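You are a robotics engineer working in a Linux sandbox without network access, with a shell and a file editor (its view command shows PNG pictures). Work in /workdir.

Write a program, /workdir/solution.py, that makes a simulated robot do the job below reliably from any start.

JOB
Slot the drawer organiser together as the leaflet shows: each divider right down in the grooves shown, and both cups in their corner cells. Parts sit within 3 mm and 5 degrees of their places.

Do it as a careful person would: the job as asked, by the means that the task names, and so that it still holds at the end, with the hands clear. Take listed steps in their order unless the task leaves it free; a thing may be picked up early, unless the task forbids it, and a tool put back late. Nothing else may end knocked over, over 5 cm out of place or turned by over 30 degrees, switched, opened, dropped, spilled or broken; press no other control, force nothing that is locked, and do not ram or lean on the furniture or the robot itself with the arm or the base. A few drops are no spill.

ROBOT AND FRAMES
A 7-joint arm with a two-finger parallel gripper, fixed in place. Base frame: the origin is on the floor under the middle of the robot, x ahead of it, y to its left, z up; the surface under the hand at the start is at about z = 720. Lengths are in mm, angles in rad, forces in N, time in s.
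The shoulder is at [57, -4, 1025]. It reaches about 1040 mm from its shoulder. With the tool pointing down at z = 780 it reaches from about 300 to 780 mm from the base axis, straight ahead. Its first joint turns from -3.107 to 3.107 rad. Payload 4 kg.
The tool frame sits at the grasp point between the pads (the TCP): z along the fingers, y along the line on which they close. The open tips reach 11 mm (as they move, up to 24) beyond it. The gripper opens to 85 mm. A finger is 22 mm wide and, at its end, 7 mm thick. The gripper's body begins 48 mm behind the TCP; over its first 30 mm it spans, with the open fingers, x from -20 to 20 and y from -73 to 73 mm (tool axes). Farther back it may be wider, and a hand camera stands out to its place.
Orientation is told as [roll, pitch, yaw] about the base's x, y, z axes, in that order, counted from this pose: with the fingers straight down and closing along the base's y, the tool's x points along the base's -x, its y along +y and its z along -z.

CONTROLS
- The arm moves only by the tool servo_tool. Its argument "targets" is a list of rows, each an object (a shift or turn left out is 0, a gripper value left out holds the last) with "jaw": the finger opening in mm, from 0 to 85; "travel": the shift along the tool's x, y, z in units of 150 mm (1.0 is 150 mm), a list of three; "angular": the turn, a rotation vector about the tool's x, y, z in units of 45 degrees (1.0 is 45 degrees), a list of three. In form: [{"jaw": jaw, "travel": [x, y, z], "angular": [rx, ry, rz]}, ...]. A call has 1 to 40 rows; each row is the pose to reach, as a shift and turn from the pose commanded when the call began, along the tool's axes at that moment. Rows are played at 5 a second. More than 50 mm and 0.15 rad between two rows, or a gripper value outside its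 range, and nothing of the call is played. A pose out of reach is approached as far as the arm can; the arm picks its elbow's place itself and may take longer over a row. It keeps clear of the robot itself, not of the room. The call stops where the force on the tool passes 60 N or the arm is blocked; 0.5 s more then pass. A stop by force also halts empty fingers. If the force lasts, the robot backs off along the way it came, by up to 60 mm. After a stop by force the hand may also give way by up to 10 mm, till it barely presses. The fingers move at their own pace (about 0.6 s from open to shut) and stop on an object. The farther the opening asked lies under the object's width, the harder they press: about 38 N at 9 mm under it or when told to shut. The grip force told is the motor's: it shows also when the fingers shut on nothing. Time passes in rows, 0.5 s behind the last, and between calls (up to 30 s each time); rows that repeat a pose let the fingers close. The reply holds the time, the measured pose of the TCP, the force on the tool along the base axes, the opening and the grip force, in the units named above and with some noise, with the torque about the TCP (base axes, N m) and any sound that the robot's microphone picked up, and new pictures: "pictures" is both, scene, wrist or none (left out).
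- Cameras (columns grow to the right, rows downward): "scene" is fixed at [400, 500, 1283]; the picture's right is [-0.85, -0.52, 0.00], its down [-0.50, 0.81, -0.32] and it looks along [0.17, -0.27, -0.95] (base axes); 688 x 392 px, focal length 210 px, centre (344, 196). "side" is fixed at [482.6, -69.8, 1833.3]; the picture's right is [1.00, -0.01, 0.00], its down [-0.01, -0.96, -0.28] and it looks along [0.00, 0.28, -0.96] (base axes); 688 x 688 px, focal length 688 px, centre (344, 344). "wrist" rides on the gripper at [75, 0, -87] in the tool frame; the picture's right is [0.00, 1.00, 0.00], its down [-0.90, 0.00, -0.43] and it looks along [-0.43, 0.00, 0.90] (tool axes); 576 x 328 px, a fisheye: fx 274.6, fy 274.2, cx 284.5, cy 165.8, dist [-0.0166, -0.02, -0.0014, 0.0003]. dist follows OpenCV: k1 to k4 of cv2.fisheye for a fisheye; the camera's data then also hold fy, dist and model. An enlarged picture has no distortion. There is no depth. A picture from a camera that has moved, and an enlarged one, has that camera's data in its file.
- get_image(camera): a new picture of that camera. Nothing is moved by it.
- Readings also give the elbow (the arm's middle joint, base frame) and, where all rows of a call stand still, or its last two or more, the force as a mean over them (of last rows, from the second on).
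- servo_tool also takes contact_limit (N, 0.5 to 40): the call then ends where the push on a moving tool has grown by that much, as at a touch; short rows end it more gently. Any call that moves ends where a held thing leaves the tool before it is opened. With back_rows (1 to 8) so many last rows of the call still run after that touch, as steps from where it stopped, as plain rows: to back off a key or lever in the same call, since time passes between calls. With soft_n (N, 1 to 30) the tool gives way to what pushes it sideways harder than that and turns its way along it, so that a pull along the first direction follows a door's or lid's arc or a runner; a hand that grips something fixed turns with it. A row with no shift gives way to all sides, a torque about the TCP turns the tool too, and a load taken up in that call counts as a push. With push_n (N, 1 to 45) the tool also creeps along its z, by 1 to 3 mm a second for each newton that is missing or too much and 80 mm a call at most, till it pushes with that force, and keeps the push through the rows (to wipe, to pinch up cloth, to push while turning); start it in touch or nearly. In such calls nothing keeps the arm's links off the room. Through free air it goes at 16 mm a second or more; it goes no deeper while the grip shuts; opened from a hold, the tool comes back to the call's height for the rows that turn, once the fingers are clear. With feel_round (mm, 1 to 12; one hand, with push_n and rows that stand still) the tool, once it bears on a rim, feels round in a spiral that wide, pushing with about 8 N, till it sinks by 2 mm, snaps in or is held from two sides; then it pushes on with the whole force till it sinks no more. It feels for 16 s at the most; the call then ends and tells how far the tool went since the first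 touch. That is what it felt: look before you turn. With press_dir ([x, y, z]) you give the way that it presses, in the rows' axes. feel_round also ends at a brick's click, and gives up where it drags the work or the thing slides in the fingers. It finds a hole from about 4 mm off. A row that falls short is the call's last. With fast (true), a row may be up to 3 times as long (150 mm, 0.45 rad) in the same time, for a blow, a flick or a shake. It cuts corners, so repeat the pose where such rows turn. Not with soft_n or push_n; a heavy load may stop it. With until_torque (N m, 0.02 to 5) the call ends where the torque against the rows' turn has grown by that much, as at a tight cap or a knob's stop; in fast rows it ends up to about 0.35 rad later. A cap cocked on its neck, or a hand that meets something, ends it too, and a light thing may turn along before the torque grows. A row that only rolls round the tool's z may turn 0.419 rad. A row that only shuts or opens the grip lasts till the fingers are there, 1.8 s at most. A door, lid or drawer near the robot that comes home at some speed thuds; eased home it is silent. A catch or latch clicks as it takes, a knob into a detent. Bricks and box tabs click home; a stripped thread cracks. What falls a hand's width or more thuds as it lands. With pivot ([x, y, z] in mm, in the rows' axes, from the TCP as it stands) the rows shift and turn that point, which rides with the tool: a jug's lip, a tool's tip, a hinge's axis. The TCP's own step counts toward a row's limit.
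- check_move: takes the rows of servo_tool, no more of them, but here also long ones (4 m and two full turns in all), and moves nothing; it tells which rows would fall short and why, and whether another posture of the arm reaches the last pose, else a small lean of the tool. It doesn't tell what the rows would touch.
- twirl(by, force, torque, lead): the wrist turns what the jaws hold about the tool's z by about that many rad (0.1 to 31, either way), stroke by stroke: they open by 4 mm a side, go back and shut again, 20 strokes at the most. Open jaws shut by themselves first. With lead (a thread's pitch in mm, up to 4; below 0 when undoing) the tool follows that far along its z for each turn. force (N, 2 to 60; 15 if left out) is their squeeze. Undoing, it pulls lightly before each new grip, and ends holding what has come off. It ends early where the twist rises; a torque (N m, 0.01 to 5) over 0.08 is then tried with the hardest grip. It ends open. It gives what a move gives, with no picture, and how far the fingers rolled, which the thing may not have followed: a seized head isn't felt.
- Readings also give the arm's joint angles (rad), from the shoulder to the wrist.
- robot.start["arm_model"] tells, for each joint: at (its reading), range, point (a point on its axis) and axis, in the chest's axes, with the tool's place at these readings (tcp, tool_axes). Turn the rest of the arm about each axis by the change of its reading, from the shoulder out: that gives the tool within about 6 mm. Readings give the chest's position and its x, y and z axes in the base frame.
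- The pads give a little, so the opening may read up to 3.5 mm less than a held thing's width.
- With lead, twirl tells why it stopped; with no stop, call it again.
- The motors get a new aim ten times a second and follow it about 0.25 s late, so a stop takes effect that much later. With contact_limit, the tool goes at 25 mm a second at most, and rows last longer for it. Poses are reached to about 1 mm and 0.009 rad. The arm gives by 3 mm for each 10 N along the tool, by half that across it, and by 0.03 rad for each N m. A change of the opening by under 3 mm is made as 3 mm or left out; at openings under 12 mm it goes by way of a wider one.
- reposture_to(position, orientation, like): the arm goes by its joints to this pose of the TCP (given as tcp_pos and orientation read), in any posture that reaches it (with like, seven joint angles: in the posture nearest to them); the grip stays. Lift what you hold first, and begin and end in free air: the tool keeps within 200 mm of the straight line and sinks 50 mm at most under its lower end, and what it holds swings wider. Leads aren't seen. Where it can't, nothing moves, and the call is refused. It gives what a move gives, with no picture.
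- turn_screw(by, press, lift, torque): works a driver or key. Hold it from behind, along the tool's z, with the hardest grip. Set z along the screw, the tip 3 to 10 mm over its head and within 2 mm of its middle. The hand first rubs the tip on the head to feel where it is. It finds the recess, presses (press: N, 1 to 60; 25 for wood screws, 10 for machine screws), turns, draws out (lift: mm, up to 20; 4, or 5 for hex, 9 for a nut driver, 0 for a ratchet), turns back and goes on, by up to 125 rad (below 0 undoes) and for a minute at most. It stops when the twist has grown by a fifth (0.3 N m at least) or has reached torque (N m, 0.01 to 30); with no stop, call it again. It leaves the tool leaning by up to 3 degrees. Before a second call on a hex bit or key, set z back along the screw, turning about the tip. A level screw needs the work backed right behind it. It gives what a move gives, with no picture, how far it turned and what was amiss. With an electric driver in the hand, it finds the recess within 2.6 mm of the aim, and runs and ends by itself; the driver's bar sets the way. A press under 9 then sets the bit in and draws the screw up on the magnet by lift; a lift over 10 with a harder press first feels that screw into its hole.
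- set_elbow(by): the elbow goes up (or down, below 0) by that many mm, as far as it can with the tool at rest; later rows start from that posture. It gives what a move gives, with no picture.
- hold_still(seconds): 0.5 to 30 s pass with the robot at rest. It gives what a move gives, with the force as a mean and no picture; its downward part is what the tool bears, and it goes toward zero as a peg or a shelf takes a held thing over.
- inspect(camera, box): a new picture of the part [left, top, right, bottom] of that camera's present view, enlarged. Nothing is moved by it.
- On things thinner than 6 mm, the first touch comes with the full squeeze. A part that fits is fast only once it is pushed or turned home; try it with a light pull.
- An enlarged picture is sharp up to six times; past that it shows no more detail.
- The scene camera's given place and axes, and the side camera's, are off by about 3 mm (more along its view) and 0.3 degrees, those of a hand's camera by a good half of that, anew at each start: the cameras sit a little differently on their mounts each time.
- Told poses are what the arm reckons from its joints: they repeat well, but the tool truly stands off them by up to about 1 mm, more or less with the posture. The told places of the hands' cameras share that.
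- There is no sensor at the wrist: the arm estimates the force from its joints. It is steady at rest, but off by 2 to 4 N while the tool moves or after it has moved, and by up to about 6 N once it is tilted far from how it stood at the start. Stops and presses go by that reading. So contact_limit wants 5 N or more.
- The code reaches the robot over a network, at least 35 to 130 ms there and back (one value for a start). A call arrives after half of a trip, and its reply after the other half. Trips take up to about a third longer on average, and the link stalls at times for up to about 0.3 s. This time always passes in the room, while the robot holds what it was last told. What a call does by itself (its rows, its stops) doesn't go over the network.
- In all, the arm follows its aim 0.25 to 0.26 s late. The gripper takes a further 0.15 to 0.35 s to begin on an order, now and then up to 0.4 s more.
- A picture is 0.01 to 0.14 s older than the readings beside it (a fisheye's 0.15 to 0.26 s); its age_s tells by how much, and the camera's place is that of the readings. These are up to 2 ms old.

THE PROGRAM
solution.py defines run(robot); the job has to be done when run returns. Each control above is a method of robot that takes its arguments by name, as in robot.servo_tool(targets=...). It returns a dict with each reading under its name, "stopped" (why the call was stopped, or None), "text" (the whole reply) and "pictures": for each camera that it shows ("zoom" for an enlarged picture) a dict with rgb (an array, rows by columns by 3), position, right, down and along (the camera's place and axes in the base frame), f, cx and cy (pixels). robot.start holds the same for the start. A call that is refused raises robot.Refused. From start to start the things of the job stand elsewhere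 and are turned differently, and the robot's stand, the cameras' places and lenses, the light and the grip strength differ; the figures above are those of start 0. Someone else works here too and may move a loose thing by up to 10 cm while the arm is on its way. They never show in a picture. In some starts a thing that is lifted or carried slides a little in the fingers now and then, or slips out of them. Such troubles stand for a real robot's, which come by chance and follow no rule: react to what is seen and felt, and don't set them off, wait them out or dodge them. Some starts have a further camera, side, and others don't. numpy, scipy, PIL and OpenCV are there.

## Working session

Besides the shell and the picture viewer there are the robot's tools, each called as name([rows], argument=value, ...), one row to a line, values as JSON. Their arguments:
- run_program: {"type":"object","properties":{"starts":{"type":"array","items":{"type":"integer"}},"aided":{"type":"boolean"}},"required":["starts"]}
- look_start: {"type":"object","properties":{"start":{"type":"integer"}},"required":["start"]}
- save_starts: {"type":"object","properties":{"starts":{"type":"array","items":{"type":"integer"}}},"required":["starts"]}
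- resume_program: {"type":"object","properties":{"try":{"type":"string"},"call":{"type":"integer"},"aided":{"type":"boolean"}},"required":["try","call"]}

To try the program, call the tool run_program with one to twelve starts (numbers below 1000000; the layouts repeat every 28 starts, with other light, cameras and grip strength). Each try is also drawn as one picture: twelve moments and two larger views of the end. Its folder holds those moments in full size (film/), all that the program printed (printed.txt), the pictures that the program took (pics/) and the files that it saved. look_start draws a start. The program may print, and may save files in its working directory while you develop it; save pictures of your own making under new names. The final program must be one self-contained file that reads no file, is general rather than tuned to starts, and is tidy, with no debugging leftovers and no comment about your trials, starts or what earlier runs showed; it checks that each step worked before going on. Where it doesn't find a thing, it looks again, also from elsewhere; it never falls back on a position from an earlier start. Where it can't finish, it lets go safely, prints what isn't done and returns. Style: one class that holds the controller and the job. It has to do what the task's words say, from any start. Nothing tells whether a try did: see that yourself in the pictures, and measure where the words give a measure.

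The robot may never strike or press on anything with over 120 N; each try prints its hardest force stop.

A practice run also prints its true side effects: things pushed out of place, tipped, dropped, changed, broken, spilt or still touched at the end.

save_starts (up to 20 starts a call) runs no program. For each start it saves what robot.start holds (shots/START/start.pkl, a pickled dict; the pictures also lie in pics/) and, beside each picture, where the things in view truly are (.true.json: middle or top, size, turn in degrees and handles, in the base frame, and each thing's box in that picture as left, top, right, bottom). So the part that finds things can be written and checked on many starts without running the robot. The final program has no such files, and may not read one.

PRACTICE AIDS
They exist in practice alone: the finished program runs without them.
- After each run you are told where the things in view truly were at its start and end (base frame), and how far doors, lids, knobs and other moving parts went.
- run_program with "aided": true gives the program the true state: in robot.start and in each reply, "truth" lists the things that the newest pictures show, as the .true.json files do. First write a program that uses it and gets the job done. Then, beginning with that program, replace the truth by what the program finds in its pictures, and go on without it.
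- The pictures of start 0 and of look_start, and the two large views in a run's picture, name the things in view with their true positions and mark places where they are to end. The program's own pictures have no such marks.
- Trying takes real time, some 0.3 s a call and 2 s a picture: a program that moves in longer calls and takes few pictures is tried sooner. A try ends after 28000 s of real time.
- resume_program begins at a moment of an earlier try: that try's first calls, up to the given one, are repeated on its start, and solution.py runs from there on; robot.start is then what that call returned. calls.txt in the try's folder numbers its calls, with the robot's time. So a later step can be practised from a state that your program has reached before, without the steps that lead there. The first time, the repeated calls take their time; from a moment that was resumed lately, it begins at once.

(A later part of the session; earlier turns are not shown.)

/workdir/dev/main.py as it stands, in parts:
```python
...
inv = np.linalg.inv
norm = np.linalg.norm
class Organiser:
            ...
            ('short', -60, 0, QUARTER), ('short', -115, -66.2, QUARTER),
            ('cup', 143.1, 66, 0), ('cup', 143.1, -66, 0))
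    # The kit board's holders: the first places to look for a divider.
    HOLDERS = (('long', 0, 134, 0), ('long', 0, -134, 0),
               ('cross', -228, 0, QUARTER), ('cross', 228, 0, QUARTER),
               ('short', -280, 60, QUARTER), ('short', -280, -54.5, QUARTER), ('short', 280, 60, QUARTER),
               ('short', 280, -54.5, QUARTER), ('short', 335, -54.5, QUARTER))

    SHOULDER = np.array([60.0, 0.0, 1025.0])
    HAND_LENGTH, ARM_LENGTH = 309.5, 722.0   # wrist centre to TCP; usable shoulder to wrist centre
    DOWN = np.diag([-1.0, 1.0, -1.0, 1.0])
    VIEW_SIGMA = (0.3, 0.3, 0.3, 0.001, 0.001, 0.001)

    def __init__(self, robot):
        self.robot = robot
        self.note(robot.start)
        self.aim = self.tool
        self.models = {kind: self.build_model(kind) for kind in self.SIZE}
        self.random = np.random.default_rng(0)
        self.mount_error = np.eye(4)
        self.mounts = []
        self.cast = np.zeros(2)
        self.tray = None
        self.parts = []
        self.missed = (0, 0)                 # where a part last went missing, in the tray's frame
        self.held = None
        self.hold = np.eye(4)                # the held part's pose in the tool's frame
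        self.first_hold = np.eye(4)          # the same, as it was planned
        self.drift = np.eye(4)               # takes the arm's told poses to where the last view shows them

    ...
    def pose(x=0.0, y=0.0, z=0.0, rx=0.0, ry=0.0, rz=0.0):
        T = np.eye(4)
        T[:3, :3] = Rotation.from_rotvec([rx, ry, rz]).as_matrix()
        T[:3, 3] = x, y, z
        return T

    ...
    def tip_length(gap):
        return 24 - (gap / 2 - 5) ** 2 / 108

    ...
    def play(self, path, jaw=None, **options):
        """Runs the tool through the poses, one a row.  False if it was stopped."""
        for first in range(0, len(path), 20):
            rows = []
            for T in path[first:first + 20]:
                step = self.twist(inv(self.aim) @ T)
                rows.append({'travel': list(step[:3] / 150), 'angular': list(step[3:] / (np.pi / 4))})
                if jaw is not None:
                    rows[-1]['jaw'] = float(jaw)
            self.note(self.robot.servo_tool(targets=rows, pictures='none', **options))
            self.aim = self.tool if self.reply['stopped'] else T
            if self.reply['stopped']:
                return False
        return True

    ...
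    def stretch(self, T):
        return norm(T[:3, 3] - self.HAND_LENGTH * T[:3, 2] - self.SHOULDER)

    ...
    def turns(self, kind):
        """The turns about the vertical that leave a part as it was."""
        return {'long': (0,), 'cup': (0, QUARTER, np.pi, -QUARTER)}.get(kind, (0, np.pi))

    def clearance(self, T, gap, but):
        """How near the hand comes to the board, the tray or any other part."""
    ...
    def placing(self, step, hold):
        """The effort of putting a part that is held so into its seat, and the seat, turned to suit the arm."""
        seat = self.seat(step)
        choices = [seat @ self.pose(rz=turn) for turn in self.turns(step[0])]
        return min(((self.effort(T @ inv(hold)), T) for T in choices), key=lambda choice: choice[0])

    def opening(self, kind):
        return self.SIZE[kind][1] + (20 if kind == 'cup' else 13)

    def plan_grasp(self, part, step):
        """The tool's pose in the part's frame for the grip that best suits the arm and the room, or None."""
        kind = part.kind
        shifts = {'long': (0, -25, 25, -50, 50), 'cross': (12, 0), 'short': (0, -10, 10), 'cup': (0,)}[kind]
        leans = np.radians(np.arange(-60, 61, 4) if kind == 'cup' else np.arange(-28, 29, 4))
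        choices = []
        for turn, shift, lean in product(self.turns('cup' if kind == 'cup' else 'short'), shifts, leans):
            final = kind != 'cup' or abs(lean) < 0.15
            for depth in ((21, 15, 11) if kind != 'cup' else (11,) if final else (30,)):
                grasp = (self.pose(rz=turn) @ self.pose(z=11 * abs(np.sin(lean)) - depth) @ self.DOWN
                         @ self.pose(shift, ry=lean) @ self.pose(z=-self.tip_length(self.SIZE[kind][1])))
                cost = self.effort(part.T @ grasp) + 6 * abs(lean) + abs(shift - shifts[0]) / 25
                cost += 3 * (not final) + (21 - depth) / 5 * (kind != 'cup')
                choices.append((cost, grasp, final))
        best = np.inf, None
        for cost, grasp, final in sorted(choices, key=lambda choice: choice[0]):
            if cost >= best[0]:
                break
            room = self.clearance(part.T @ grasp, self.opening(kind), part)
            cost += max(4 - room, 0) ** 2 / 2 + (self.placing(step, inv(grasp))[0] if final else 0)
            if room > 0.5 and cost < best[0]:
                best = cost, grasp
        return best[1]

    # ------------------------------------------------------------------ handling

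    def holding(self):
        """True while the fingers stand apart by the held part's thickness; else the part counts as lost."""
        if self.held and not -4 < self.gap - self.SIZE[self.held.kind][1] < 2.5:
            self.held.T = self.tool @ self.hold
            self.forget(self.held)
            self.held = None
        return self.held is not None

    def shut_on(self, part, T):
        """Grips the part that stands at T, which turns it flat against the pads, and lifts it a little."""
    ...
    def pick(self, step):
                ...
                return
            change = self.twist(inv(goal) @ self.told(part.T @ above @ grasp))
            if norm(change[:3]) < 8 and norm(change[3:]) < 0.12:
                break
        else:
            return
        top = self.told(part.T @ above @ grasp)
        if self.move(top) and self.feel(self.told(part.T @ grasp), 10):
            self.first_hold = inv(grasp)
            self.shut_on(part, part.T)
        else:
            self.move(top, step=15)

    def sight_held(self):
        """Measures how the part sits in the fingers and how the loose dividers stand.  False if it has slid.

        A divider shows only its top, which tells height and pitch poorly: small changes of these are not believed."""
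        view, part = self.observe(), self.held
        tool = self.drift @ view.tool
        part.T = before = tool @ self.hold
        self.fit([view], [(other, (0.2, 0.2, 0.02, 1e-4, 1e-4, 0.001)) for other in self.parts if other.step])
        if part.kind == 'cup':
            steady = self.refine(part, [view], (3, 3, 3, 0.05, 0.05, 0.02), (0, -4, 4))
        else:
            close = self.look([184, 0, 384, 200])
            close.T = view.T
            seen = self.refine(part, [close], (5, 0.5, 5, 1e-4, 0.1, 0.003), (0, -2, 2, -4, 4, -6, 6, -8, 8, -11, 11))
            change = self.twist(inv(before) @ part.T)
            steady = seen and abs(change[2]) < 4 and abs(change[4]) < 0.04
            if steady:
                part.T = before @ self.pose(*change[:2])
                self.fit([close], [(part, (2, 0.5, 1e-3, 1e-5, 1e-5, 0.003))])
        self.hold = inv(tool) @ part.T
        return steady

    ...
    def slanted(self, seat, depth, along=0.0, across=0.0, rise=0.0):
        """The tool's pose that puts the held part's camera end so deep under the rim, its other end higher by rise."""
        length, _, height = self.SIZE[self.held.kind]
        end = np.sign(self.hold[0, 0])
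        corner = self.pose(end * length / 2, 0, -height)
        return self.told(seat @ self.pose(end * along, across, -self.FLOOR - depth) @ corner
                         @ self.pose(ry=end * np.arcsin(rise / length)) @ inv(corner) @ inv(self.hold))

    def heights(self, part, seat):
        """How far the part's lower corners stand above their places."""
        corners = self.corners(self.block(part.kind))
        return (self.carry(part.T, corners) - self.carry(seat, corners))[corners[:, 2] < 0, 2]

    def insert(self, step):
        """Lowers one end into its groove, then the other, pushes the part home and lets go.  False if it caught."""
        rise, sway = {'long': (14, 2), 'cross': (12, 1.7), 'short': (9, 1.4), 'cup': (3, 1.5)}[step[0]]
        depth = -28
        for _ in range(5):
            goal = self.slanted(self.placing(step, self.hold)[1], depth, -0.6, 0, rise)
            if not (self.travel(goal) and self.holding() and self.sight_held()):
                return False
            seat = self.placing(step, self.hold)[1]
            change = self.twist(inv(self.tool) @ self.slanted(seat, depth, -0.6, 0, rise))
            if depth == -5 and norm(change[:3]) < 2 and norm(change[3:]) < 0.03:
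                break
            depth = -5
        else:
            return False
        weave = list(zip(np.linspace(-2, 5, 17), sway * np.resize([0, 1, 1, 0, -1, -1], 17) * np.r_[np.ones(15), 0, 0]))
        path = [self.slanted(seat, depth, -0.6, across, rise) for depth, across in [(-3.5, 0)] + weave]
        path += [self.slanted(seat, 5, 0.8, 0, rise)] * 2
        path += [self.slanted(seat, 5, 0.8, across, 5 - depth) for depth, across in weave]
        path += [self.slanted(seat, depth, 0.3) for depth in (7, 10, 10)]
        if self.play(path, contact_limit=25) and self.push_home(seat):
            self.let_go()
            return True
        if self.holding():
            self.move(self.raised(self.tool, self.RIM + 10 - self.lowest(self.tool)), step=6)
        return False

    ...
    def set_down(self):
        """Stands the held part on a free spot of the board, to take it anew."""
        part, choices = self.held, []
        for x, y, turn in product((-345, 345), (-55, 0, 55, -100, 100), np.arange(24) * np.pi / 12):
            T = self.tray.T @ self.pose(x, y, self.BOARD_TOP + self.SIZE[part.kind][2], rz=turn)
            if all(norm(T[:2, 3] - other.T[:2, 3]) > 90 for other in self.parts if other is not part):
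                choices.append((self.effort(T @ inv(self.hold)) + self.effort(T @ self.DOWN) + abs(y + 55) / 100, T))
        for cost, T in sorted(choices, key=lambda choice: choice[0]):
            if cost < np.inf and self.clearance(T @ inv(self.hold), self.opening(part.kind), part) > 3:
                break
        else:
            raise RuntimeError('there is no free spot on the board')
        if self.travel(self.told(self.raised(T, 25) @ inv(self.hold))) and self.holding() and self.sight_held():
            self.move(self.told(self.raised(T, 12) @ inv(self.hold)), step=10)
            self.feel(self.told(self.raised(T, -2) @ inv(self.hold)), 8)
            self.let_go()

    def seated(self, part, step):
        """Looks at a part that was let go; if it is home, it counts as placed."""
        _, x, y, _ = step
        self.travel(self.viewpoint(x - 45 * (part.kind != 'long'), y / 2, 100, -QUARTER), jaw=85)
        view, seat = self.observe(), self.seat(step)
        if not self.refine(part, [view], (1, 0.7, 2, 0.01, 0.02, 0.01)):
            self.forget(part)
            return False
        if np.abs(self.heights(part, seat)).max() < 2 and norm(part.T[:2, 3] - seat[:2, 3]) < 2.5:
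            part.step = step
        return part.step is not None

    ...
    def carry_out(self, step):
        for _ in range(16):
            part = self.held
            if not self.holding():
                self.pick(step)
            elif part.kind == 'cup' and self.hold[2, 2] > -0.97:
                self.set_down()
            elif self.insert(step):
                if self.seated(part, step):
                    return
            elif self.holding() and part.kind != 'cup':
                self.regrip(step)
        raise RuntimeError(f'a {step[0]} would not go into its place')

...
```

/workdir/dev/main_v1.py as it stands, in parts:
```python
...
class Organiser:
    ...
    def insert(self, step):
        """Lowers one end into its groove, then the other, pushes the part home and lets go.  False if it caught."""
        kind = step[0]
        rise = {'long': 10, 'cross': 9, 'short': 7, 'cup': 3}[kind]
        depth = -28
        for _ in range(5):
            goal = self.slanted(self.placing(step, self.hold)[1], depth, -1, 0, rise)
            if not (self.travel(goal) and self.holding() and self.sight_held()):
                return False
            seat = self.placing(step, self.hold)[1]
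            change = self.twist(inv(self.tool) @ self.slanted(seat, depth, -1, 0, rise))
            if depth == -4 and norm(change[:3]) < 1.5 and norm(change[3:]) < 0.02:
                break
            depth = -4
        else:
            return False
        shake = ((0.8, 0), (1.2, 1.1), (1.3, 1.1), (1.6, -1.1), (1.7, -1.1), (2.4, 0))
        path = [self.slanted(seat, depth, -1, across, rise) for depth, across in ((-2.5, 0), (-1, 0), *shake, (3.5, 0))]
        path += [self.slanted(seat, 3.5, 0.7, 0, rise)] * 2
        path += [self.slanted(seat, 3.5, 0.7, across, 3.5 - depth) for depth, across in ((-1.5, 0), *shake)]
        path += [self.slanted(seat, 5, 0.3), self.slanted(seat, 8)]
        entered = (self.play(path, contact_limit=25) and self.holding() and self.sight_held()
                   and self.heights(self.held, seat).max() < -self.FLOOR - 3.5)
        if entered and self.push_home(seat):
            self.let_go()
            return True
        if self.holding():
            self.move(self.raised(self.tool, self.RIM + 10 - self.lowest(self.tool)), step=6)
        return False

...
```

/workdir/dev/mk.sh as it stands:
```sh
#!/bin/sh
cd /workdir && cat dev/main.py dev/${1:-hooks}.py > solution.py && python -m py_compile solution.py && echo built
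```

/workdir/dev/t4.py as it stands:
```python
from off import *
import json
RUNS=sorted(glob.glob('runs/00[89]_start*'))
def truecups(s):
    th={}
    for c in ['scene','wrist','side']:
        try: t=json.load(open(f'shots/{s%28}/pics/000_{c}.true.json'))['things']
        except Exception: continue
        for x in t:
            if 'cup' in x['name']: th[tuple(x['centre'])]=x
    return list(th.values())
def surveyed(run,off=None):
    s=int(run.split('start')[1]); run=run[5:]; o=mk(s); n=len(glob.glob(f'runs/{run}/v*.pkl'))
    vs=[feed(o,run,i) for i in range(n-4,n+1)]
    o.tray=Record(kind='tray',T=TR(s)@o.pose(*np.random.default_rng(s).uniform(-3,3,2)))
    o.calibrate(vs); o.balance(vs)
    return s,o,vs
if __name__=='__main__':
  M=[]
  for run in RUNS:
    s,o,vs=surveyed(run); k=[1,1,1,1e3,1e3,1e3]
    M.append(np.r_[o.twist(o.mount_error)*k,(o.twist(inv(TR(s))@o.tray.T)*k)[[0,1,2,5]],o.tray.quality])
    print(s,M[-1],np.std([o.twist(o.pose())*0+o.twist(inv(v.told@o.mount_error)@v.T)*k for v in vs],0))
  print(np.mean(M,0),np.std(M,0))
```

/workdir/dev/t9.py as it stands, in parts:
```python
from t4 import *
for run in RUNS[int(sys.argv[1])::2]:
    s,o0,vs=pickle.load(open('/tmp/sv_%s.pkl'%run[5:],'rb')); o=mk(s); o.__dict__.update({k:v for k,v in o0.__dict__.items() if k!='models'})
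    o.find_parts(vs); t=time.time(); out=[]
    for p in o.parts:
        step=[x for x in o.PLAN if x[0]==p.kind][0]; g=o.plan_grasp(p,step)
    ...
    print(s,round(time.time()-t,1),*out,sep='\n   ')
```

```bash
cd /workdir; export OMP_NUM_THREADS=1 OPENBLAS_NUM_THREADS=1; python - <<'EOF'
s=open('dev/main.py').read()
def rep(a,b):
    global s
    assert s.count(a)==1,a
    s=s.replace(a,b)
a=s.index('    def opening('); b=s.index('    # ------------------------------------------------------------------ handling')
s=s[:a]+'''    def opening(self, kind):
        return self.SIZE[kind][1] + (30 if kind == 'cup' else 13)

    def grasps(self, kind, skewed):
        """Poses of the tool in a part's frame, each with its cost and whether the part can be seated so held."""
        shifts = {'long': (0, -25, 25, -50, 50), 'cross': (12, 0), 'short': (0, -10, 10), 'cup': (0,)}[kind]
        leans = np.radians(np.arange(-72, 73, 4) if kind == 'cup' else np.arange(-28, 29, 4))
        skews = [(0, 0)]
        if skewed and kind == 'cup':
            skews = product((0, -0.15, 0.15), (0, -0.17, 0.17, -0.34, 0.34))
        elif skewed:
            skews = product((-0.08, 0.08, -0.15, 0.15), (0,))
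        for (roll, yaw), turn, shift, lean in product(skews, self.turns('cup' if kind == 'cup' else 'short'), shifts, leans):
            final = kind != 'cup' or abs(lean) < 0.22
            for depth in ((21, 15, 11) if kind != 'cup' else (11,) if final else (30,)):
                grasp = (self.pose(z=11 * abs(np.sin(lean)) - depth, rz=turn + yaw) @ self.DOWN @ self.pose(shift, ry=lean)
                         @ self.pose(rx=roll) @ self.pose(z=-self.tip_length(self.SIZE[kind][1])))
                cost = 6 * (abs(lean) + abs(roll)) + 3 * abs(yaw) + abs(shift - shifts[0]) / 25
                yield cost + 3 * (not final) + (21 - depth) / 5 * (kind != 'cup'), grasp, final

    def plan_grasp(self, part, step):
        """The tool's pose in the part's frame for the grip that best suits the arm and the room, or None."""
        best = np.inf, None
        for skewed in (False, True):
            choices = [(cost + self.effort(part.T @ grasp), grasp, final) for cost, grasp, final in self.grasps(part.kind, skewed)]
            for cost, grasp, final in sorted(choices, key=lambda choice: choice[0]):
                if cost >= best[0]:
                    break
                room = self.clearance(part.T @ grasp, self.opening(part.kind), part)
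                cost += max(4 - room, 0) ** 2 / 2 + (self.placing(step, inv(grasp))[0] if final else 0)
                if room > 0.5 and cost < best[0]:
                    best = cost, grasp
            if best[0] < 8:
                break
        return best[1]

'''+s[b:]
rep('''            self.first_hold = inv(grasp)
            self.shut_on(part, part.T)
''','''            self.shut_on(part, part.T)
            self.first_hold = self.hold
''')
rep('''# the same, as it was planned''','''# the same, as it was picked''')
rep('abs(change[4]) < 0.04','abs(change[4]) < 0.052')
s=s.replace("depth, -0.6, 0, rise)","depth, -1, 0, rise)")
rep('''        weave = list(zip(np.linspace(-2, 5, 17), sway * np.resize([0, 1, 1, 0, -1, -1], 17) * np.r_[np.ones(15), 0, 0]))
        path = [self.slanted(seat, depth, -0.6, across, rise) for depth, across in [(-3.5, 0)] + weave]
        path += [self.slanted(seat, 5, 0.8, 0, rise)] * 2
        path += [self.slanted(seat, 5, 0.8, across, 5 - depth) for depth, across in weave]
        path += [self.slanted(seat, depth, 0.3) for depth in (7, 10, 10)]
''','''        course = np.concatenate([np.linspace((-3, -1, rise), (5, -1, rise), 18),      # depth, along, rise
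                                 np.linspace((5, -0.5, rise), (5, 0.8, 8), 6),
                                 np.linspace((5, 0.8, 7.5), (5, 0.8, 0), 18)])
        path = [self.slanted(seat, depth, along, across, rise) for (depth, along, rise), across
                in zip(course, sway * np.resize([0, 1, 1, 0, -1, -1], len(course)))]
        path += [self.slanted(seat, depth, 0.3) for depth in (6, 8, 10)]
''')
rep("{'long': (14, 2), 'cross': (12, 1.7), 'short': (9, 1.4), 'cup': (3, 1.5)}","{'long': (14, 2), 'cross': (12, 1.7), 'short': (9, 1.4), 'cup': (7, 1.4)}")
rep("for first in range(0, len(path), 20):","for first in range(0, len(path), 24):")
rep("for T in path[first:first + 20]:","for T in path[first:first + 24]:")
rep('''        for x, y, turn in product((-345, 345), (-55, 0, 55, -100, 100), np.arange(24) * np.pi / 12):''',
'''        for (x, y), turn in product(self.FREE_SPOTS, np.arange(24) * np.pi / 12):''')
rep('''self.effort(T @ self.DOWN) + abs(y + 55) / 100, T))''','''min(self.stretch(T @ self.DOWN) / 50, 99), T))''')
rep('''
    SHOULDER =''','''    FREE_SPOTS = ((-345, -100), (-345, -50), (-345, 0), (-345, 50), (-345, 100), (345, 15), (345, 60), (345, 105))

    SHOULDER =''')
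rep('''            elif part.kind == 'cup' and self.hold[2, 2] > -0.97:''','''            elif part.kind == 'cup' and not self.can_seat(step):''')
rep('''    def opening(self, kind):''','''    def can_seat(self, step):
        """True if the arm reaches the seat, and the hand has room there, with the part held as it is."""
        effort, seat = self.placing(step, self.hold)
        return effort < np.inf and self.clearance(seat @ inv(self.hold), self.gap, self.held) > 1

    def opening(self, kind):''')
rep('''        if np.abs(self.heights(part, seat)).max() < 2 and norm(part.T[:2, 3] - seat[:2, 3]) < 2.5:''','''        if np.abs(self.heights(part, seat)).max() < 3.5 and norm(part.T[:2, 3] - seat[:2, 3]) < 3:''')
open('dev/main.py','w').write(s)
EOF
sh dev/mk.sh; ls /tmp/sv_*.pkl | wc -l; (python dev/t9.py 0 > /tmp/o0 2>&1 &  python dev/t9.py 1 > /tmp/o1 2>&1; wait); cat /tmp/o0 /tmp/o1 | cut -c1-130
```

```text
built
14
1
   0.3
   cup[-351.   97.] lean 0 tilt 0 g[0. 0. 9.] room 50.1 str 694 wa 0.6
   cup[345.  60.] lean 4 tilt 4 g[ 0.  1. 10.] room 18.0 str 687 wa 0.6
112
   0.2
   short[280.  60.] lean 4 tilt 4 g[-2.  0.  4.] room 17.9 str 699 wa 0.7
   cup[-430.   81.] lean 0 tilt 15 g[0. 0. 9.] room 31.5 str 660 wa -0.7
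   cup[363. 109.] lean 24 tilt 25 g[ 0.  8. -7.] room 20.2 str 700 wa 0.6
119
   0.4
   short[280.  60.] lean 4 tilt 4 g[-2.  0.  4.] room 18.0 str 694 wa 0.5
   cup[-386.   55.] lean 4 tilt 4 g[-1.  0. 10.] room 50.6 str 698 wa 0.4
   cup[427. 122.] lean 44 tilt 27 g[  2. -14.  -8.] room 23.7 str 705 wa -0.6
123
   0.4
   long[  0. 134.] lean 8 tilt 8 g[-3.  0. 10.] room 4.5 str 714 wa -1.4
   short[280.  59.] lean 16 tilt 16 g[-7.  0.  5.] room 17.6 str 691 wa 0.6
   short[335. -56.] lean 4 tilt 4 g[-2.  0.  4.] room 18.7 str 694 wa 0.8
   cup[-360.  119.] lean 4 tilt 5 g[-1.  0. 10.] room 37.6 str 700 wa -0.2
   cup[427. 108.] lean 52 tilt 37 g[  5. -15.  -9.] room 21.2 str 700 wa -0.5
130
   0.3
   long[ -0. 134.] lean 4 tilt 4 g[-2.  0. 10.] room 4.5 str 715 wa -1.4
   short[280.  60.] lean 16 tilt 16 g[-7.  0.  5.] room 4.5 str 690 wa 0.6
   short[335. -55.] lean 4 tilt 4 g[-2.  0.  4.] room 18.8 str 693 wa 0.8
   cup[-360.   70.] lean 4 tilt 4 g[-1.  0. 10.] room 33.1 str 662 wa 0.3
   cup[345.  60.] lean 24 tilt 24 g[ 0.  8. -7.] room 7.6 str 700 wa 0.7
134
   0.4
   short[-280.   60.] lean 8 tilt 8 g[-13.   0.   4.] room 4.5 str 624 wa -0.4
   short[280.  60.] lean 4 tilt 4 g[-2.  0.  4.] room 18.0 str 694 wa 0.5
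   long[ -2. 168.] lean 9 tilt 9 g[0. 4. 3.] room 3.8 str 691 wa -1.5
   cup[-345.   75.] lean 4 tilt 5 g[ 1.  0. 10.] room 19.3 str 690 wa 0.1
   cup[426. 100.] lean 36 tilt 40 g[-12.   0.  -7.] room 8.5 str 707 wa 0.4
137
   0.3
   short[280.  60.] lean 8 tilt 8 g[-3.  0.  4.] room 17.7 str 688 wa 0.6
   cup[-337.  114.] lean 0 tilt 0 g[0. 0. 9.] room 15.1 str 668 wa -0.6
   cup[369.  93.] lean 20 tilt 20 g[ 0.  7. -8.] room 24.3 str 701 wa 0.4
9
   0.3
   cup[-418.   74.] lean 0 tilt 14 g[0. 0. 9.] room 35.3 str 676 wa 0.1
   cup[365.  81.] lean 4 tilt 5 g[ 0. -1. 10.] room 49.2 str 701 wa -0.3
118
   0.4
   short[280.  60.] lean 12 tilt 12 g[-5.  0.  5.] room 17.6 str 703 wa 0.7
   short[335. -55.] lean 4 tilt 4 g[-2.  0.  4.] room 18.6 str 696 wa 0.9
   cup[-381.   78.] lean 0 tilt 0 g[0. 0. 9.] room 48.7 str 632 wa -0.6
   cup[431.  91.] lean 44 tilt 42 g[-13.   5.  -8.] room 11.7 str 702 wa 0.2
122
   0.3
   cup[-420.  111.] lean 8 tilt 10 g[ 3.  0. 10.] room 38.5 str 687 wa -0.5
   cup[345.  60.] lean 4 tilt 4 g[-1.  0. 10.] room 17.9 str 689 wa 0.6
127
   0.3
   long[ -0. 134.] lean 4 tilt 4 g[-2.  0. 10.] room 4.3 str 715 wa -1.4
   short[280.  60.] lean 16 tilt 16 g[-7.  0.  5.] room 17.5 str 690 wa 0.6
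   short[336. -55.] lean 4 tilt 4 g[-2.  0.  4.] room 18.6 str 692 wa 0.8
   cup[-370.   64.] lean 4 tilt 4 g[-1.  0. 10.] room 38.9 str 655 wa -0.3
   cup[424. 101.] lean 44 tilt 35 g[  0. -14.  -8.] room 18.6 str 691 wa -0.3
132
   0.3
   cup[-347.  115.] lean 0 tilt 0 g[0. 0. 9.] room 38.4 str 690 wa 0.0
   cup[364.  57.] lean 12 tilt 12 g[-4.  0. 11.] room 35.0 str 694 wa 0.7
135
   0.3
   cup[-377.   95.] lean 0 tilt 1 g[0. 0. 9.] room 48.3 str 613 wa 0.0
   cup[429. 108.] lean 44 tilt 46 g[-14.   0.  -8.] room 9.7 str 707 wa 0.6
139
   0.3
   cup[-380.   75.] lean 0 tilt 0 g[0. 0. 9.] room 50.5 str 689 wa 0.2
   cup[354. 102.] lean 8 tilt 8 g[ 0.  3. 10.] room 30.4 str 700 wa 0.2
```

run_program(starts=[123,134,121,118,122,128], aided=true)

```text
start 123: the program ran to its end; ended at 434 s after 276 calls; force stops 0; side effects: organiser short3 is still touched; picture: runs/014_start123/film.png
truly, at the start (base frame, mm): long divider middle [475.0, 206.0, 752.0], turned -45.0 degrees; cross divider middle [408.0, 462.0, 752.0], turned -45.0 degrees; square cup middle [399.0, 639.0, 759.0], turned -40.0 degrees; long divider middle [664.0, 395.0, 752.0], turned -45.0 degrees; cross divider middle [730.0, 139.0, 752.0], turned -45.0 degrees; square cup middle [940.0, 80.0, 753.0], turned 141.0 degrees; short divider middle [414.0, 541.0, 752.0], turned -45.0 degrees; short divider middle [332.0, 460.0, 752.0], turned -45.0 degrees; short divider middle [810.0, 145.0, 752.0], turned -45.0 degrees; short divider middle [728.0, 63.0, 752.0], turned -45.0 degrees; short divider middle [767.0, 25.0, 752.0], turned -45.0 degrees
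truly, at the end (base frame, mm): long divider middle [547.0, 277.0, 757.0], turned -45.0 degrees; cross divider middle [650.0, 222.0, 757.0], turned -45.0 degrees; square cup middle [399.0, 639.0, 759.0], turned -40.0 degrees; long divider middle [593.0, 325.0, 757.0], turned -45.0 degrees; cross divider middle [605.0, 266.0, 757.0], turned -45.0 degrees; square cup middle [941.0, 80.0, 753.0], turned 141.0 degrees; short divider middle [535.0, 429.0, 757.0], turned -45.0 degrees; short divider middle [574.0, 390.0, 757.0], turned -45.0 degrees; short divider middle [531.0, 347.0, 829.0], turned -45.0 degrees; short divider middle [613.0, 351.0, 757.0], turned -45.0 degrees; short divider middle [767.0, 25.0, 752.0], turned -45.0 degrees; bamboo drawer tray middle [570.0, 301.0, 754.0], turned -45.0 degrees; organiser kit board middle [569.0, 300.0, 732.0], turned -45.0 degrees; organiser leaflet middle [741.0, 559.0, 853.0], turned -42.0 degrees
truly, parts that move: vice handle turns from 0 (shut) to 4900 (open) degrees: 0 at the start, 0 to 0 on the way, 0 at the end
SLID 52 [3.3 0.5 6.7 | -0.0 -20.5 0.03]
NOINSERT ('short', -60, 0) view 52 call 172
REGRIP ('short', -60, 0) call 172 [3.3 0.5 6.7 | -0.0 -20.5 0.03]
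SLID 56 [5.9 0.5 7.3 | -0.0 -19.3 0.03]
NOINSERT ('short', -60, 0) view 56 call 186
REGRIP ('short', -60, 0) call 186 [5.9 0.5 7.3 | -0.0 -19.3 0.03]
SLID 62 [6.2 0.8 3.3 | -0.0 -20.6 0.00]
NOINSERT ('short', -60, 0) view 62 call 203
REGRIP ('short', -60, 0) call 203 [6.2 0.8 3.3 | -0.0 -20.6 0.00]
SLID 68 [6.1 0.8 3.3 | -0.0 -20.7 0.00]
NOINSERT ('short', -60, 0) view 68 call 220
REGRIP ('short', -60, 0) call 220 [6.1 0.8 3.3 | -0.0 -20.7 0.00]
SLID 72 [8.9 0.3 12.8 | -0.0 -15.4 0.01]
NOINSERT ('short', -60, 0) view 72 call 234
REGRIP ('short', -60, 0) call 234 [8.9 0.3 12.8 | -0.0 -15.4 0.01]
SLID 76 [8.7 0.4 11.6 | -0.0 -15.4 0.02]
NOINSERT ('short', -60, 0) view 76 call 248
REGRIP ('short', -60, 0) call 248 [8.7 0.4 11.6 | -0.0 -15.4 0.02]
SLID 80 [5.7 0.6 7.0 | -0.0 -20.2 0.03]
NOINSERT ('short', -60, 0) view 80 call 262
REGRIP ('short', -60, 0) call 262 [5.7 0.6 7.0 | -0.0 -20.2 0.03]
SLID 84 [5.8 0.6 7.2 | -0.0 -19.4 0.02]
NOINSERT ('short', -60, 0) view 84 call 276
Traceback (most recent call last):
  File "solution.py", line 1072, in run
    try: o.work()
         ~~~~~~^^
  File "solution.py", line 994, in work
    self.carry_out(step)
    ~~~~~~~~~~~~~~^^^^^^
  File "solution.py", line 983, in carry_out
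    elif self.insert(step):
         ~~~~~~~~~~~^^^^^^
  File "solution.py", line 1058, in insert
    if self.fails > 7: raise RuntimeError('dev: too many')
                       ^^^^^^^^^^^^^^^^^^^^^^^^^^^^^^^^^^^
RuntimeError: dev: too many

placed 7 views 84 real 326

start 134: the program ran to its end; ended at 607 s after 338 calls; force stops 0; side effects: organiser short5 is still touched; picture: runs/014_start134/film.png
truly, at the start (base frame, mm): long divider middle [404.0, 276.0, 752.0], turned -45.0 degrees; cross divider middle [337.0, 532.0, 752.0], turned -45.0 degrees; square cup middle [307.0, 669.0, 759.0], turned 76.0 degrees; long divider middle [616.0, 491.0, 740.0], turned 137.0 degrees; cross divider middle [660.0, 210.0, 752.0], turned -45.0 degrees; square cup middle [865.0, 147.0, 753.0], turned 38.0 degrees; short divider middle [343.0, 612.0, 752.0], turned -45.0 degrees; short divider middle [262.0, 530.0, 752.0], turned -45.0 degrees; short divider middle [739.0, 216.0, 752.0], turned -45.0 degrees; short divider middle [658.0, 134.0, 752.0], turned -45.0 degrees; short divider middle [697.0, 95.0, 752.0], turned -45.0 degrees; bamboo drawer tray middle [499.0, 371.0, 754.0], turned -45.0 degrees; organiser kit board middle [499.0, 371.0, 732.0], turned -45.0 degrees
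truly, at the end (base frame, mm): long divider middle [475.0, 348.0, 757.0], turned -45.0 degrees; cross divider middle [578.0, 292.0, 757.0], turned -45.0 degrees; square cup middle [307.0, 669.0, 759.0], turned 76.0 degrees; long divider middle [522.0, 395.0, 757.0], turned -45.0 degrees; cross divider middle [534.0, 336.0, 757.0], turned -45.0 degrees; square cup middle [865.0, 147.0, 753.0], turned 39.0 degrees; short divider middle [464.0, 499.0, 757.0], turned -45.0 degrees; short divider middle [503.0, 460.0, 757.0], turned -45.0 degrees; short divider middle [542.0, 421.0, 757.0], turned -45.0 degrees; short divider middle [456.0, 414.0, 757.0], turned -45.0 degrees; short divider middle [454.0, 413.0, 822.0], turned -45.0 degrees; bamboo drawer tray middle [499.0, 371.0, 754.0], turned -45.0 degrees; organiser kit board middle [499.0, 371.0, 732.0], turned -45.0 degrees; organiser leaflet middle [743.0, 595.0, 853.0], turned -53.0 degrees
truly, parts that move: vice handle turns from 0 (shut) to 4900 (open) degrees: 0 at the start, 0 to 0 on the way, 0 at the end
NOINSERT ('short', -60, 66.2) view 42 call 143
REGRIP ('short', -60, 66.2) call 143 [-0.9 0.8 3.3 | -0.0 0.1 -0.00]
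SLID 46 [9.2 0.8 2.0 | 0.0 4.6 0.04]
NOINSERT ('short', -60, 66.2) view 46 call 157
REGRIP ('short', -60, 66.2) call 157 [9.2 0.8 2.0 | 0.0 4.6 0.04]
FORGET short [-59.6 0.4 -0.7 | 0.0 -0.2 89.94] view 65 call 224
NOTSEATED ('short', -60, 0) 65
NOINSERT ('short', -60, 0) view 70 call 246
REGRIP ('short', -60, 0) call 246 [-0.9 0.8 3.7 | -0.0 0.2 -0.00]
SLID 72 [-3.7 0.8 -2.2 | 0.0 -0.0 0.00]
NOINSERT ('short', -60, 0) view 76 call 272
REGRIP ('short', -60, 0) call 272 [1.3 0.8 3.3 | 0.0 0.3 0.00]
SLID 78 [-3.1 0.8 2.1 | 0.0 3.7 0.00]
NOINSERT ('short', -60, 0) view 82 call 294
REGRIP ('short', -60, 0) call 294 [-2.2 0.8 2.1 | 0.0 3.7 0.00]
SLID 86 [-14.1 1.2 1.4 | 0.0 8.6 0.03]
NOINSERT ('short', -60, 0) view 86 call 304
REGRIP ('short', -60, 0) call 304 [-14.1 1.2 1.4 | 0.0 8.6 0.03]
SLID 92 [-3.6 0.8 -1.2 | 0.0 4.2 0.03]
NOINSERT ('short', -60, 0) view 92 call 316
REGRIP ('short', -60, 0) call 316 [-3.6 0.8 -1.2 | 0.0 4.2 0.03]
SLID 94 [-3.6 0.8 -1.9 | 0.0 0.9 0.03]
NOINSERT ('short', -60, 0) view 98 call 338
Traceback (most recent call last):
  File "solution.py", line 1072, in run
    try: o.work()
         ~~~~~~^^
  File "solution.py", line 994, in work
    self.carry_out(step)
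    ~~~~~~~~~~~~~~^^^^^^
  File "solution.py", line 983, in carry_out
    elif self.insert(step):
         ~~~~~~~~~~~^^^^^^
  File "solution.py", line 1058, in insert
    if self.fails > 7: raise RuntimeError('dev: too many')
                       ^^^^^^^^^^^^^^^^^^^^^^^^^^^^^^^^^^^
RuntimeError: dev: too many

placed 7 views 98 real 485

start 121: the program ran to its end; ended at 530 s after 287 calls; force stops 0; side effects: none; picture: runs/014_start121/film.png
truly, at the start (base frame, mm): long divider middle [368.0, 170.0, 752.0], turned -45.0 degrees; cross divider middle [302.0, 426.0, 752.0], turned -45.0 degrees; square cup middle [224.0, 608.0, 754.0], turned -6.0 degrees; long divider middle [587.0, 379.0, 740.0], turned 138.0 degrees; cross divider middle [624.0, 104.0, 752.0], turned -45.0 degrees; square cup middle [779.0, 66.0, 759.0], turned 168.0 degrees; short divider middle [308.0, 506.0, 752.0], turned -45.0 degrees; short divider middle [226.0, 424.0, 752.0], turned -45.0 degrees; short divider middle [704.0, 109.0, 752.0], turned -45.0 degrees; short divider middle [622.0, 28.0, 752.0], turned -45.0 degrees; short divider middle [661.0, -11.0, 752.0], turned -45.0 degrees; bamboo drawer tray middle [463.0, 265.0, 754.0], turned -45.0 degrees; organiser kit board middle [463.0, 265.0, 732.0], turned -45.0 degrees
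truly, at the end (base frame, mm): long divider middle [441.0, 243.0, 757.0], turned -45.0 degrees; cross divider middle [543.0, 188.0, 757.0], turned -45.0 degrees; square cup middle [519.0, 119.0, 764.0], turned -45.0 degrees; long divider middle [487.0, 290.0, 757.0], turned -45.0 degrees; cross divider middle [500.0, 231.0, 757.0], turned -45.0 degrees; square cup middle [612.0, 212.0, 764.0], turned -135.0 degrees; short divider middle [429.0, 394.0, 757.0], turned -45.0 degrees; short divider middle [468.0, 355.0, 757.0], turned -45.0 degrees; short divider middle [507.0, 316.0, 757.0], turned -45.0 degrees; short divider middle [422.0, 309.0, 757.0], turned -45.0 degrees; short divider middle [336.0, 301.0, 757.0], turned -45.0 degrees; bamboo drawer tray middle [464.0, 266.0, 754.0], turned -45.0 degrees; organiser kit board middle [463.0, 265.0, 732.0], turned -45.0 degrees; organiser leaflet middle [755.0, 460.0, 853.0], turned -49.0 degrees
truly, parts that move: vice handle turns from 0 (shut) to 4900 (open) degrees: 0 at the start, 0 to 0 on the way, 0 at the end; vice jaw slides from -2 (shut) to 55 (open) mm: -2 at the start, -2 to -2 on the way, -2 at the end
SLID 10 [-0.7 0.5 7.1 | 0.0 -0.3 0.05]
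NOINSERT ('long', 0, 33) view 10 call 26
REGRIP ('long', 0, 33) call 26 [-0.7 0.5 7.1 | 0.0 -0.3 0.05]
SLID 62 [-1.2 0.6 7.5 | -0.0 0.5 0.03]
NOINSERT ('short', -115, -66.2) view 62 call 209
REGRIP ('short', -115, -66.2) call 209 [-1.2 0.6 7.5 | -0.0 0.5 0.03]
NOINSERT ('cup', 143.1, 66) view 72 call 254
placed 11 views 79 real 393

start 118: the program ran to its end; ended at 513 s after 276 calls; force stops 0; side effects: none; picture: runs/014_start118/film.png
truly, at the start (base frame, mm): long divider middle [474.0, 135.0, 752.0], turned -45.0 degrees; cross divider middle [408.0, 391.0, 752.0], turned -45.0 degrees; square cup middle [355.0, 554.0, 759.0], turned 26.0 degrees; long divider middle [664.0, 324.0, 752.0], turned -45.0 degrees; cross divider middle [730.0, 68.0, 752.0], turned -45.0 degrees; square cup middle [933.0, -4.0, 752.0], turned 126.0 degrees; short divider middle [414.0, 470.0, 752.0], turned -45.0 degrees; short divider middle [332.0, 389.0, 752.0], turned -45.0 degrees; short divider middle [810.0, 74.0, 752.0], turned -45.0 degrees; short divider middle [728.0, -7.0, 752.0], turned -45.0 degrees; short divider middle [767.0, -46.0, 752.0], turned -45.0 degrees; bamboo drawer tray middle [569.0, 230.0, 754.0], turned -45.0 degrees; organiser kit board middle [569.0, 230.0, 732.0], turned -45.0 degrees
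truly, at the end (base frame, mm): long divider middle [546.0, 208.0, 757.0], turned -45.0 degrees; cross divider middle [649.0, 152.0, 757.0], turned -45.0 degrees; square cup middle [716.0, 177.0, 764.0], turned 45.0 degrees; long divider middle [593.0, 254.0, 757.0], turned -45.0 degrees; cross divider middle [605.0, 196.0, 757.0], turned -45.0 degrees; square cup middle [625.0, 84.0, 764.0], turned 45.0 degrees; short divider middle [535.0, 359.0, 757.0], turned -45.0 degrees; short divider middle [574.0, 320.0, 757.0], turned -45.0 degrees; short divider middle [613.0, 281.0, 757.0], turned -45.0 degrees; short divider middle [528.0, 273.0, 757.0], turned -45.0 degrees; short divider middle [442.0, 266.0, 757.0], turned -45.0 degrees; bamboo drawer tray middle [569.0, 230.0, 754.0], turned -45.0 degrees; organiser kit board middle [569.0, 230.0, 732.0], turned -45.0 degrees; organiser leaflet middle [764.0, 474.0, 853.0], turned -36.0 degrees
truly, parts that move: vice handle turns from 0 (shut) to 4900 (open) degrees: 0 at the start, 0 to 0 on the way, 0 at the end; vice jaw slides from -2 (shut) to 55 (open) mm: -2 at the start, -2 to -2 on the way, -2 at the end
FORGET cup [429.2 90.9 1.1 | -13.7 11.9 -117.40] view 67 call 232
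NOPICK ('cup', 143.1, -66) 67
NOPICK ('cup', 143.1, -66) 69
setdown 245
placed 11 views 75 real 498

start 122: the program ran to its end; ended at 488 s after 303 calls; force stops 0; side effects: organiser short5 is still touched; picture: runs/014_start122/film.png
truly, at the start (base frame, mm): long divider middle [368.0, 241.0, 752.0], turned -45.0 degrees; cross divider middle [302.0, 497.0, 752.0], turned -45.0 degrees; square cup middle [245.0, 711.0, 747.0], turned -131.0 degrees; long divider middle [558.0, 431.0, 752.0], turned -45.0 degrees; cross divider middle [624.0, 175.0, 752.0], turned -45.0 degrees; square cup middle [750.0, 134.0, 759.0], turned -45.0 degrees; short divider middle [308.0, 576.0, 752.0], turned -45.0 degrees; short divider middle [226.0, 495.0, 752.0], turned -45.0 degrees; short divider middle [704.0, 180.0, 752.0], turned -45.0 degrees; short divider middle [622.0, 99.0, 752.0], turned -45.0 degrees; short divider middle [661.0, 60.0, 752.0], turned -45.0 degrees; bamboo drawer tray middle [463.0, 336.0, 754.0], turned -45.0 degrees; organiser kit board middle [463.0, 336.0, 732.0], turned -45.0 degrees
truly, at the end (base frame, mm): long divider middle [440.0, 312.0, 757.0], turned -45.0 degrees; cross divider middle [543.0, 256.0, 757.0], turned -45.0 degrees; square cup middle [245.0, 711.0, 747.0], turned -131.0 degrees; long divider middle [487.0, 359.0, 757.0], turned -45.0 degrees; cross divider middle [499.0, 300.0, 757.0], turned -45.0 degrees; square cup middle [750.0, 134.0, 759.0], turned -45.0 degrees; short divider middle [429.0, 463.0, 757.0], turned -45.0 degrees; short divider middle [468.0, 425.0, 757.0], turned -45.0 degrees; short divider middle [507.0, 386.0, 757.0], turned -45.0 degrees; short divider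 middle [421.0, 378.0, 757.0], turned -45.0 degrees; short divider middle [424.0, 382.0, 847.0], turned -45.0 degrees; bamboo drawer tray middle [464.0, 335.0, 754.0], turned -45.0 degrees; organiser kit board middle [463.0, 336.0, 732.0], turned -45.0 degrees; organiser leaflet middle [690.0, 567.0, 853.0], turned -38.0 degrees
truly, parts that move: vice handle turns from 0 (shut) to 4900 (open) degrees: 0 at the start, 0 to 0 on the way, 0 at the end
FORGET short [-60.6 1.2 -0.7 | 0.1 -0.1 90.07] view 55 call 183
NOTSEATED ('short', -60, 0) 55
NOINSERT ('short', -60, 0) view 60 call 205
REGRIP ('short', -60, 0) call 205 [-0.9 0.2 3.1 | 0.0 -0.0 -0.00]
SLID 68 [-4.2 0.3 3.3 | 0.0 -4.2 -0.00]
NOINSERT ('short', -60, 0) view 68 call 221
REGRIP ('short', -60, 0) call 221 [-4.2 0.3 3.3 | 0.0 -4.2 -0.00]
SLID 78 [-0.4 0.4 4.8 | -0.0 -0.6 0.01]
NOINSERT ('short', -60, 0) view 78 call 240
REGRIP ('short', -60, 0) call 240 [-0.4 0.4 4.8 | -0.0 -0.6 0.01]
SLID 80 [0.4 0.6 8.7 | 0.0 -6.1 0.03]
NOINSERT ('short', -60, 0) view 90 call 263
REGRIP ('short', -60, 0) call 263 [20.1 1.1 10.8 | -0.0 -6.1 0.06]
SLID 92 [20.1 1.1 10.8 | -0.0 -6.1 0.06]
SLID 94 [-2.3 0.3 6.0 | 0.0 -11.8 0.01]
NOINSERT ('short', -60, 0) view 94 call 273
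REGRIP ('short', -60, 0) call 273 [-2.3 0.3 6.0 | 0.0 -11.8 0.01]
SLID 96 [0.1 0.1 4.9 | 0.0 -8.2 -0.01]
SLID 98 [-2.4 0.2 2.7 | 0.0 -11.5 -0.01]
NOINSERT ('short', -60, 0) view 98 call 283
REGRIP ('short', -60, 0) call 283 [-2.4 0.2 2.7 | 0.0 -11.5 -0.01]
SLID 102 [-1.7 0.2 3.6 | 0.0 -14.7 -0.01]
NOINSERT ('short', -60, 0) view 102 call 293
REGRIP ('short', -60, 0) call 293 [-1.7 0.2 3.6 | 0.0 -14.7 -0.01]
SLID 104 [-1.5 0.3 -0.8 | 0.0 -17.8 -0.00]
SLID 106 [1.2 0.2 -1.3 | 0.0 -21.3 -0.01]
NOINSERT ('short', -60, 0) view 106 call 303
Traceback (most recent call last):
  File "solution.py", line 1072, in run
    try: o.work()
         ~~~~~~^^
  File "solution.py", line 994, in work
    self.carry_out(step)
    ~~~~~~~~~~~~~~^^^^^^
  File "solution.py", line 983, in carry_out
    elif self.insert(step):
         ~~~~~~~~~~~^^^^^^
  File "solution.py", line 1058, in insert
    if self.fails > 7: raise RuntimeError('dev: too many')
                       ^^^^^^^^^^^^^^^^^^^^^^^^^^^^^^^^^^^
RuntimeError: dev: too many

placed 7 views 106 real 381

start 128: the program ran to its end; ended at 579 s after 323 calls; force stops 0; side effects: none; picture: runs/014_start128/film.png
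truly, at the start (base frame, mm): long divider middle [368.0, 312.0, 752.0], turned -45.0 degrees; cross divider middle [302.0, 568.0, 752.0], turned -45.0 degrees; square cup middle [246.0, 776.0, 754.0], turned 15.0 degrees; long divider middle [558.0, 501.0, 752.0], turned -45.0 degrees; cross divider middle [624.0, 245.0, 752.0], turned -45.0 degrees; square cup middle [778.0, 177.0, 759.0], turned -97.0 degrees; short divider middle [308.0, 647.0, 752.0], turned -45.0 degrees; short divider middle [226.0, 566.0, 752.0], turned -45.0 degrees; short divider middle [704.0, 251.0, 752.0], turned -45.0 degrees; short divider middle [622.0, 170.0, 752.0], turned -45.0 degrees; short divider middle [661.0, 131.0, 752.0], turned -45.0 degrees; bamboo drawer tray middle [463.0, 407.0, 754.0], turned -45.0 degrees; organiser kit board middle [463.0, 407.0, 732.0], turned -45.0 degrees
truly, at the end (base frame, mm): long divider middle [440.0, 384.0, 757.0], turned -45.0 degrees; cross divider middle [499.0, 372.0, 757.0], turned -45.0 degrees; square cup middle [519.0, 261.0, 764.0], turned -45.0 degrees; long divider middle [487.0, 431.0, 757.0], turned -45.0 degrees; cross divider middle [542.0, 329.0, 757.0], turned -45.0 degrees; square cup middle [611.0, 354.0, 764.0], turned -45.0 degrees; short divider middle [429.0, 536.0, 757.0], turned -45.0 degrees; short divider middle [468.0, 497.0, 757.0], turned -45.0 degrees; short divider middle [507.0, 458.0, 757.0], turned -45.0 degrees; short divider middle [421.0, 450.0, 757.0], turned -45.0 degrees; short divider middle [336.0, 442.0, 757.0], turned -45.0 degrees; bamboo drawer tray middle [463.0, 407.0, 754.0], turned -45.0 degrees; organiser kit board middle [463.0, 407.0, 732.0], turned -45.0 degrees; organiser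 leaflet middle [643.0, 698.0, 853.0], turned -58.0 degrees
truly, parts that move: vice handle turns from 0 (shut) to 4900 (open) degrees: 0 at the start, 0 to 0 on the way, 0 at the end; vice jaw slides from -2 (shut) to 55 (open) mm: -2 at the start, -2 to -2 on the way, -2 at the end
NOINSERT ('long', 0, -33) view 18 call 58
REGRIP ('long', 0, -33) call 58 [11.8 0.9 8.7 | 0.0 -0.1 -0.00]
STOP 91 stopped in row 4: the held thing left the tool; the commanded pose is now the measured one
NOINSERT ('cross', 50.2, 0) view 26 call 91
FORGET cross [227.9 -0.7 62.4 | 0.1 0.1 90.15] view 26 call 91
NOPICK ('cross', 112.1, 0) 34
NOINSERT ('short', -60, 66.2) view 51 call 180
REGRIP ('short', -60, 66.2) call 180 [5.3 0.6 4.0 | 0.0 0.0 0.01]
setdown 294
placed 11 views 86 real 405
```

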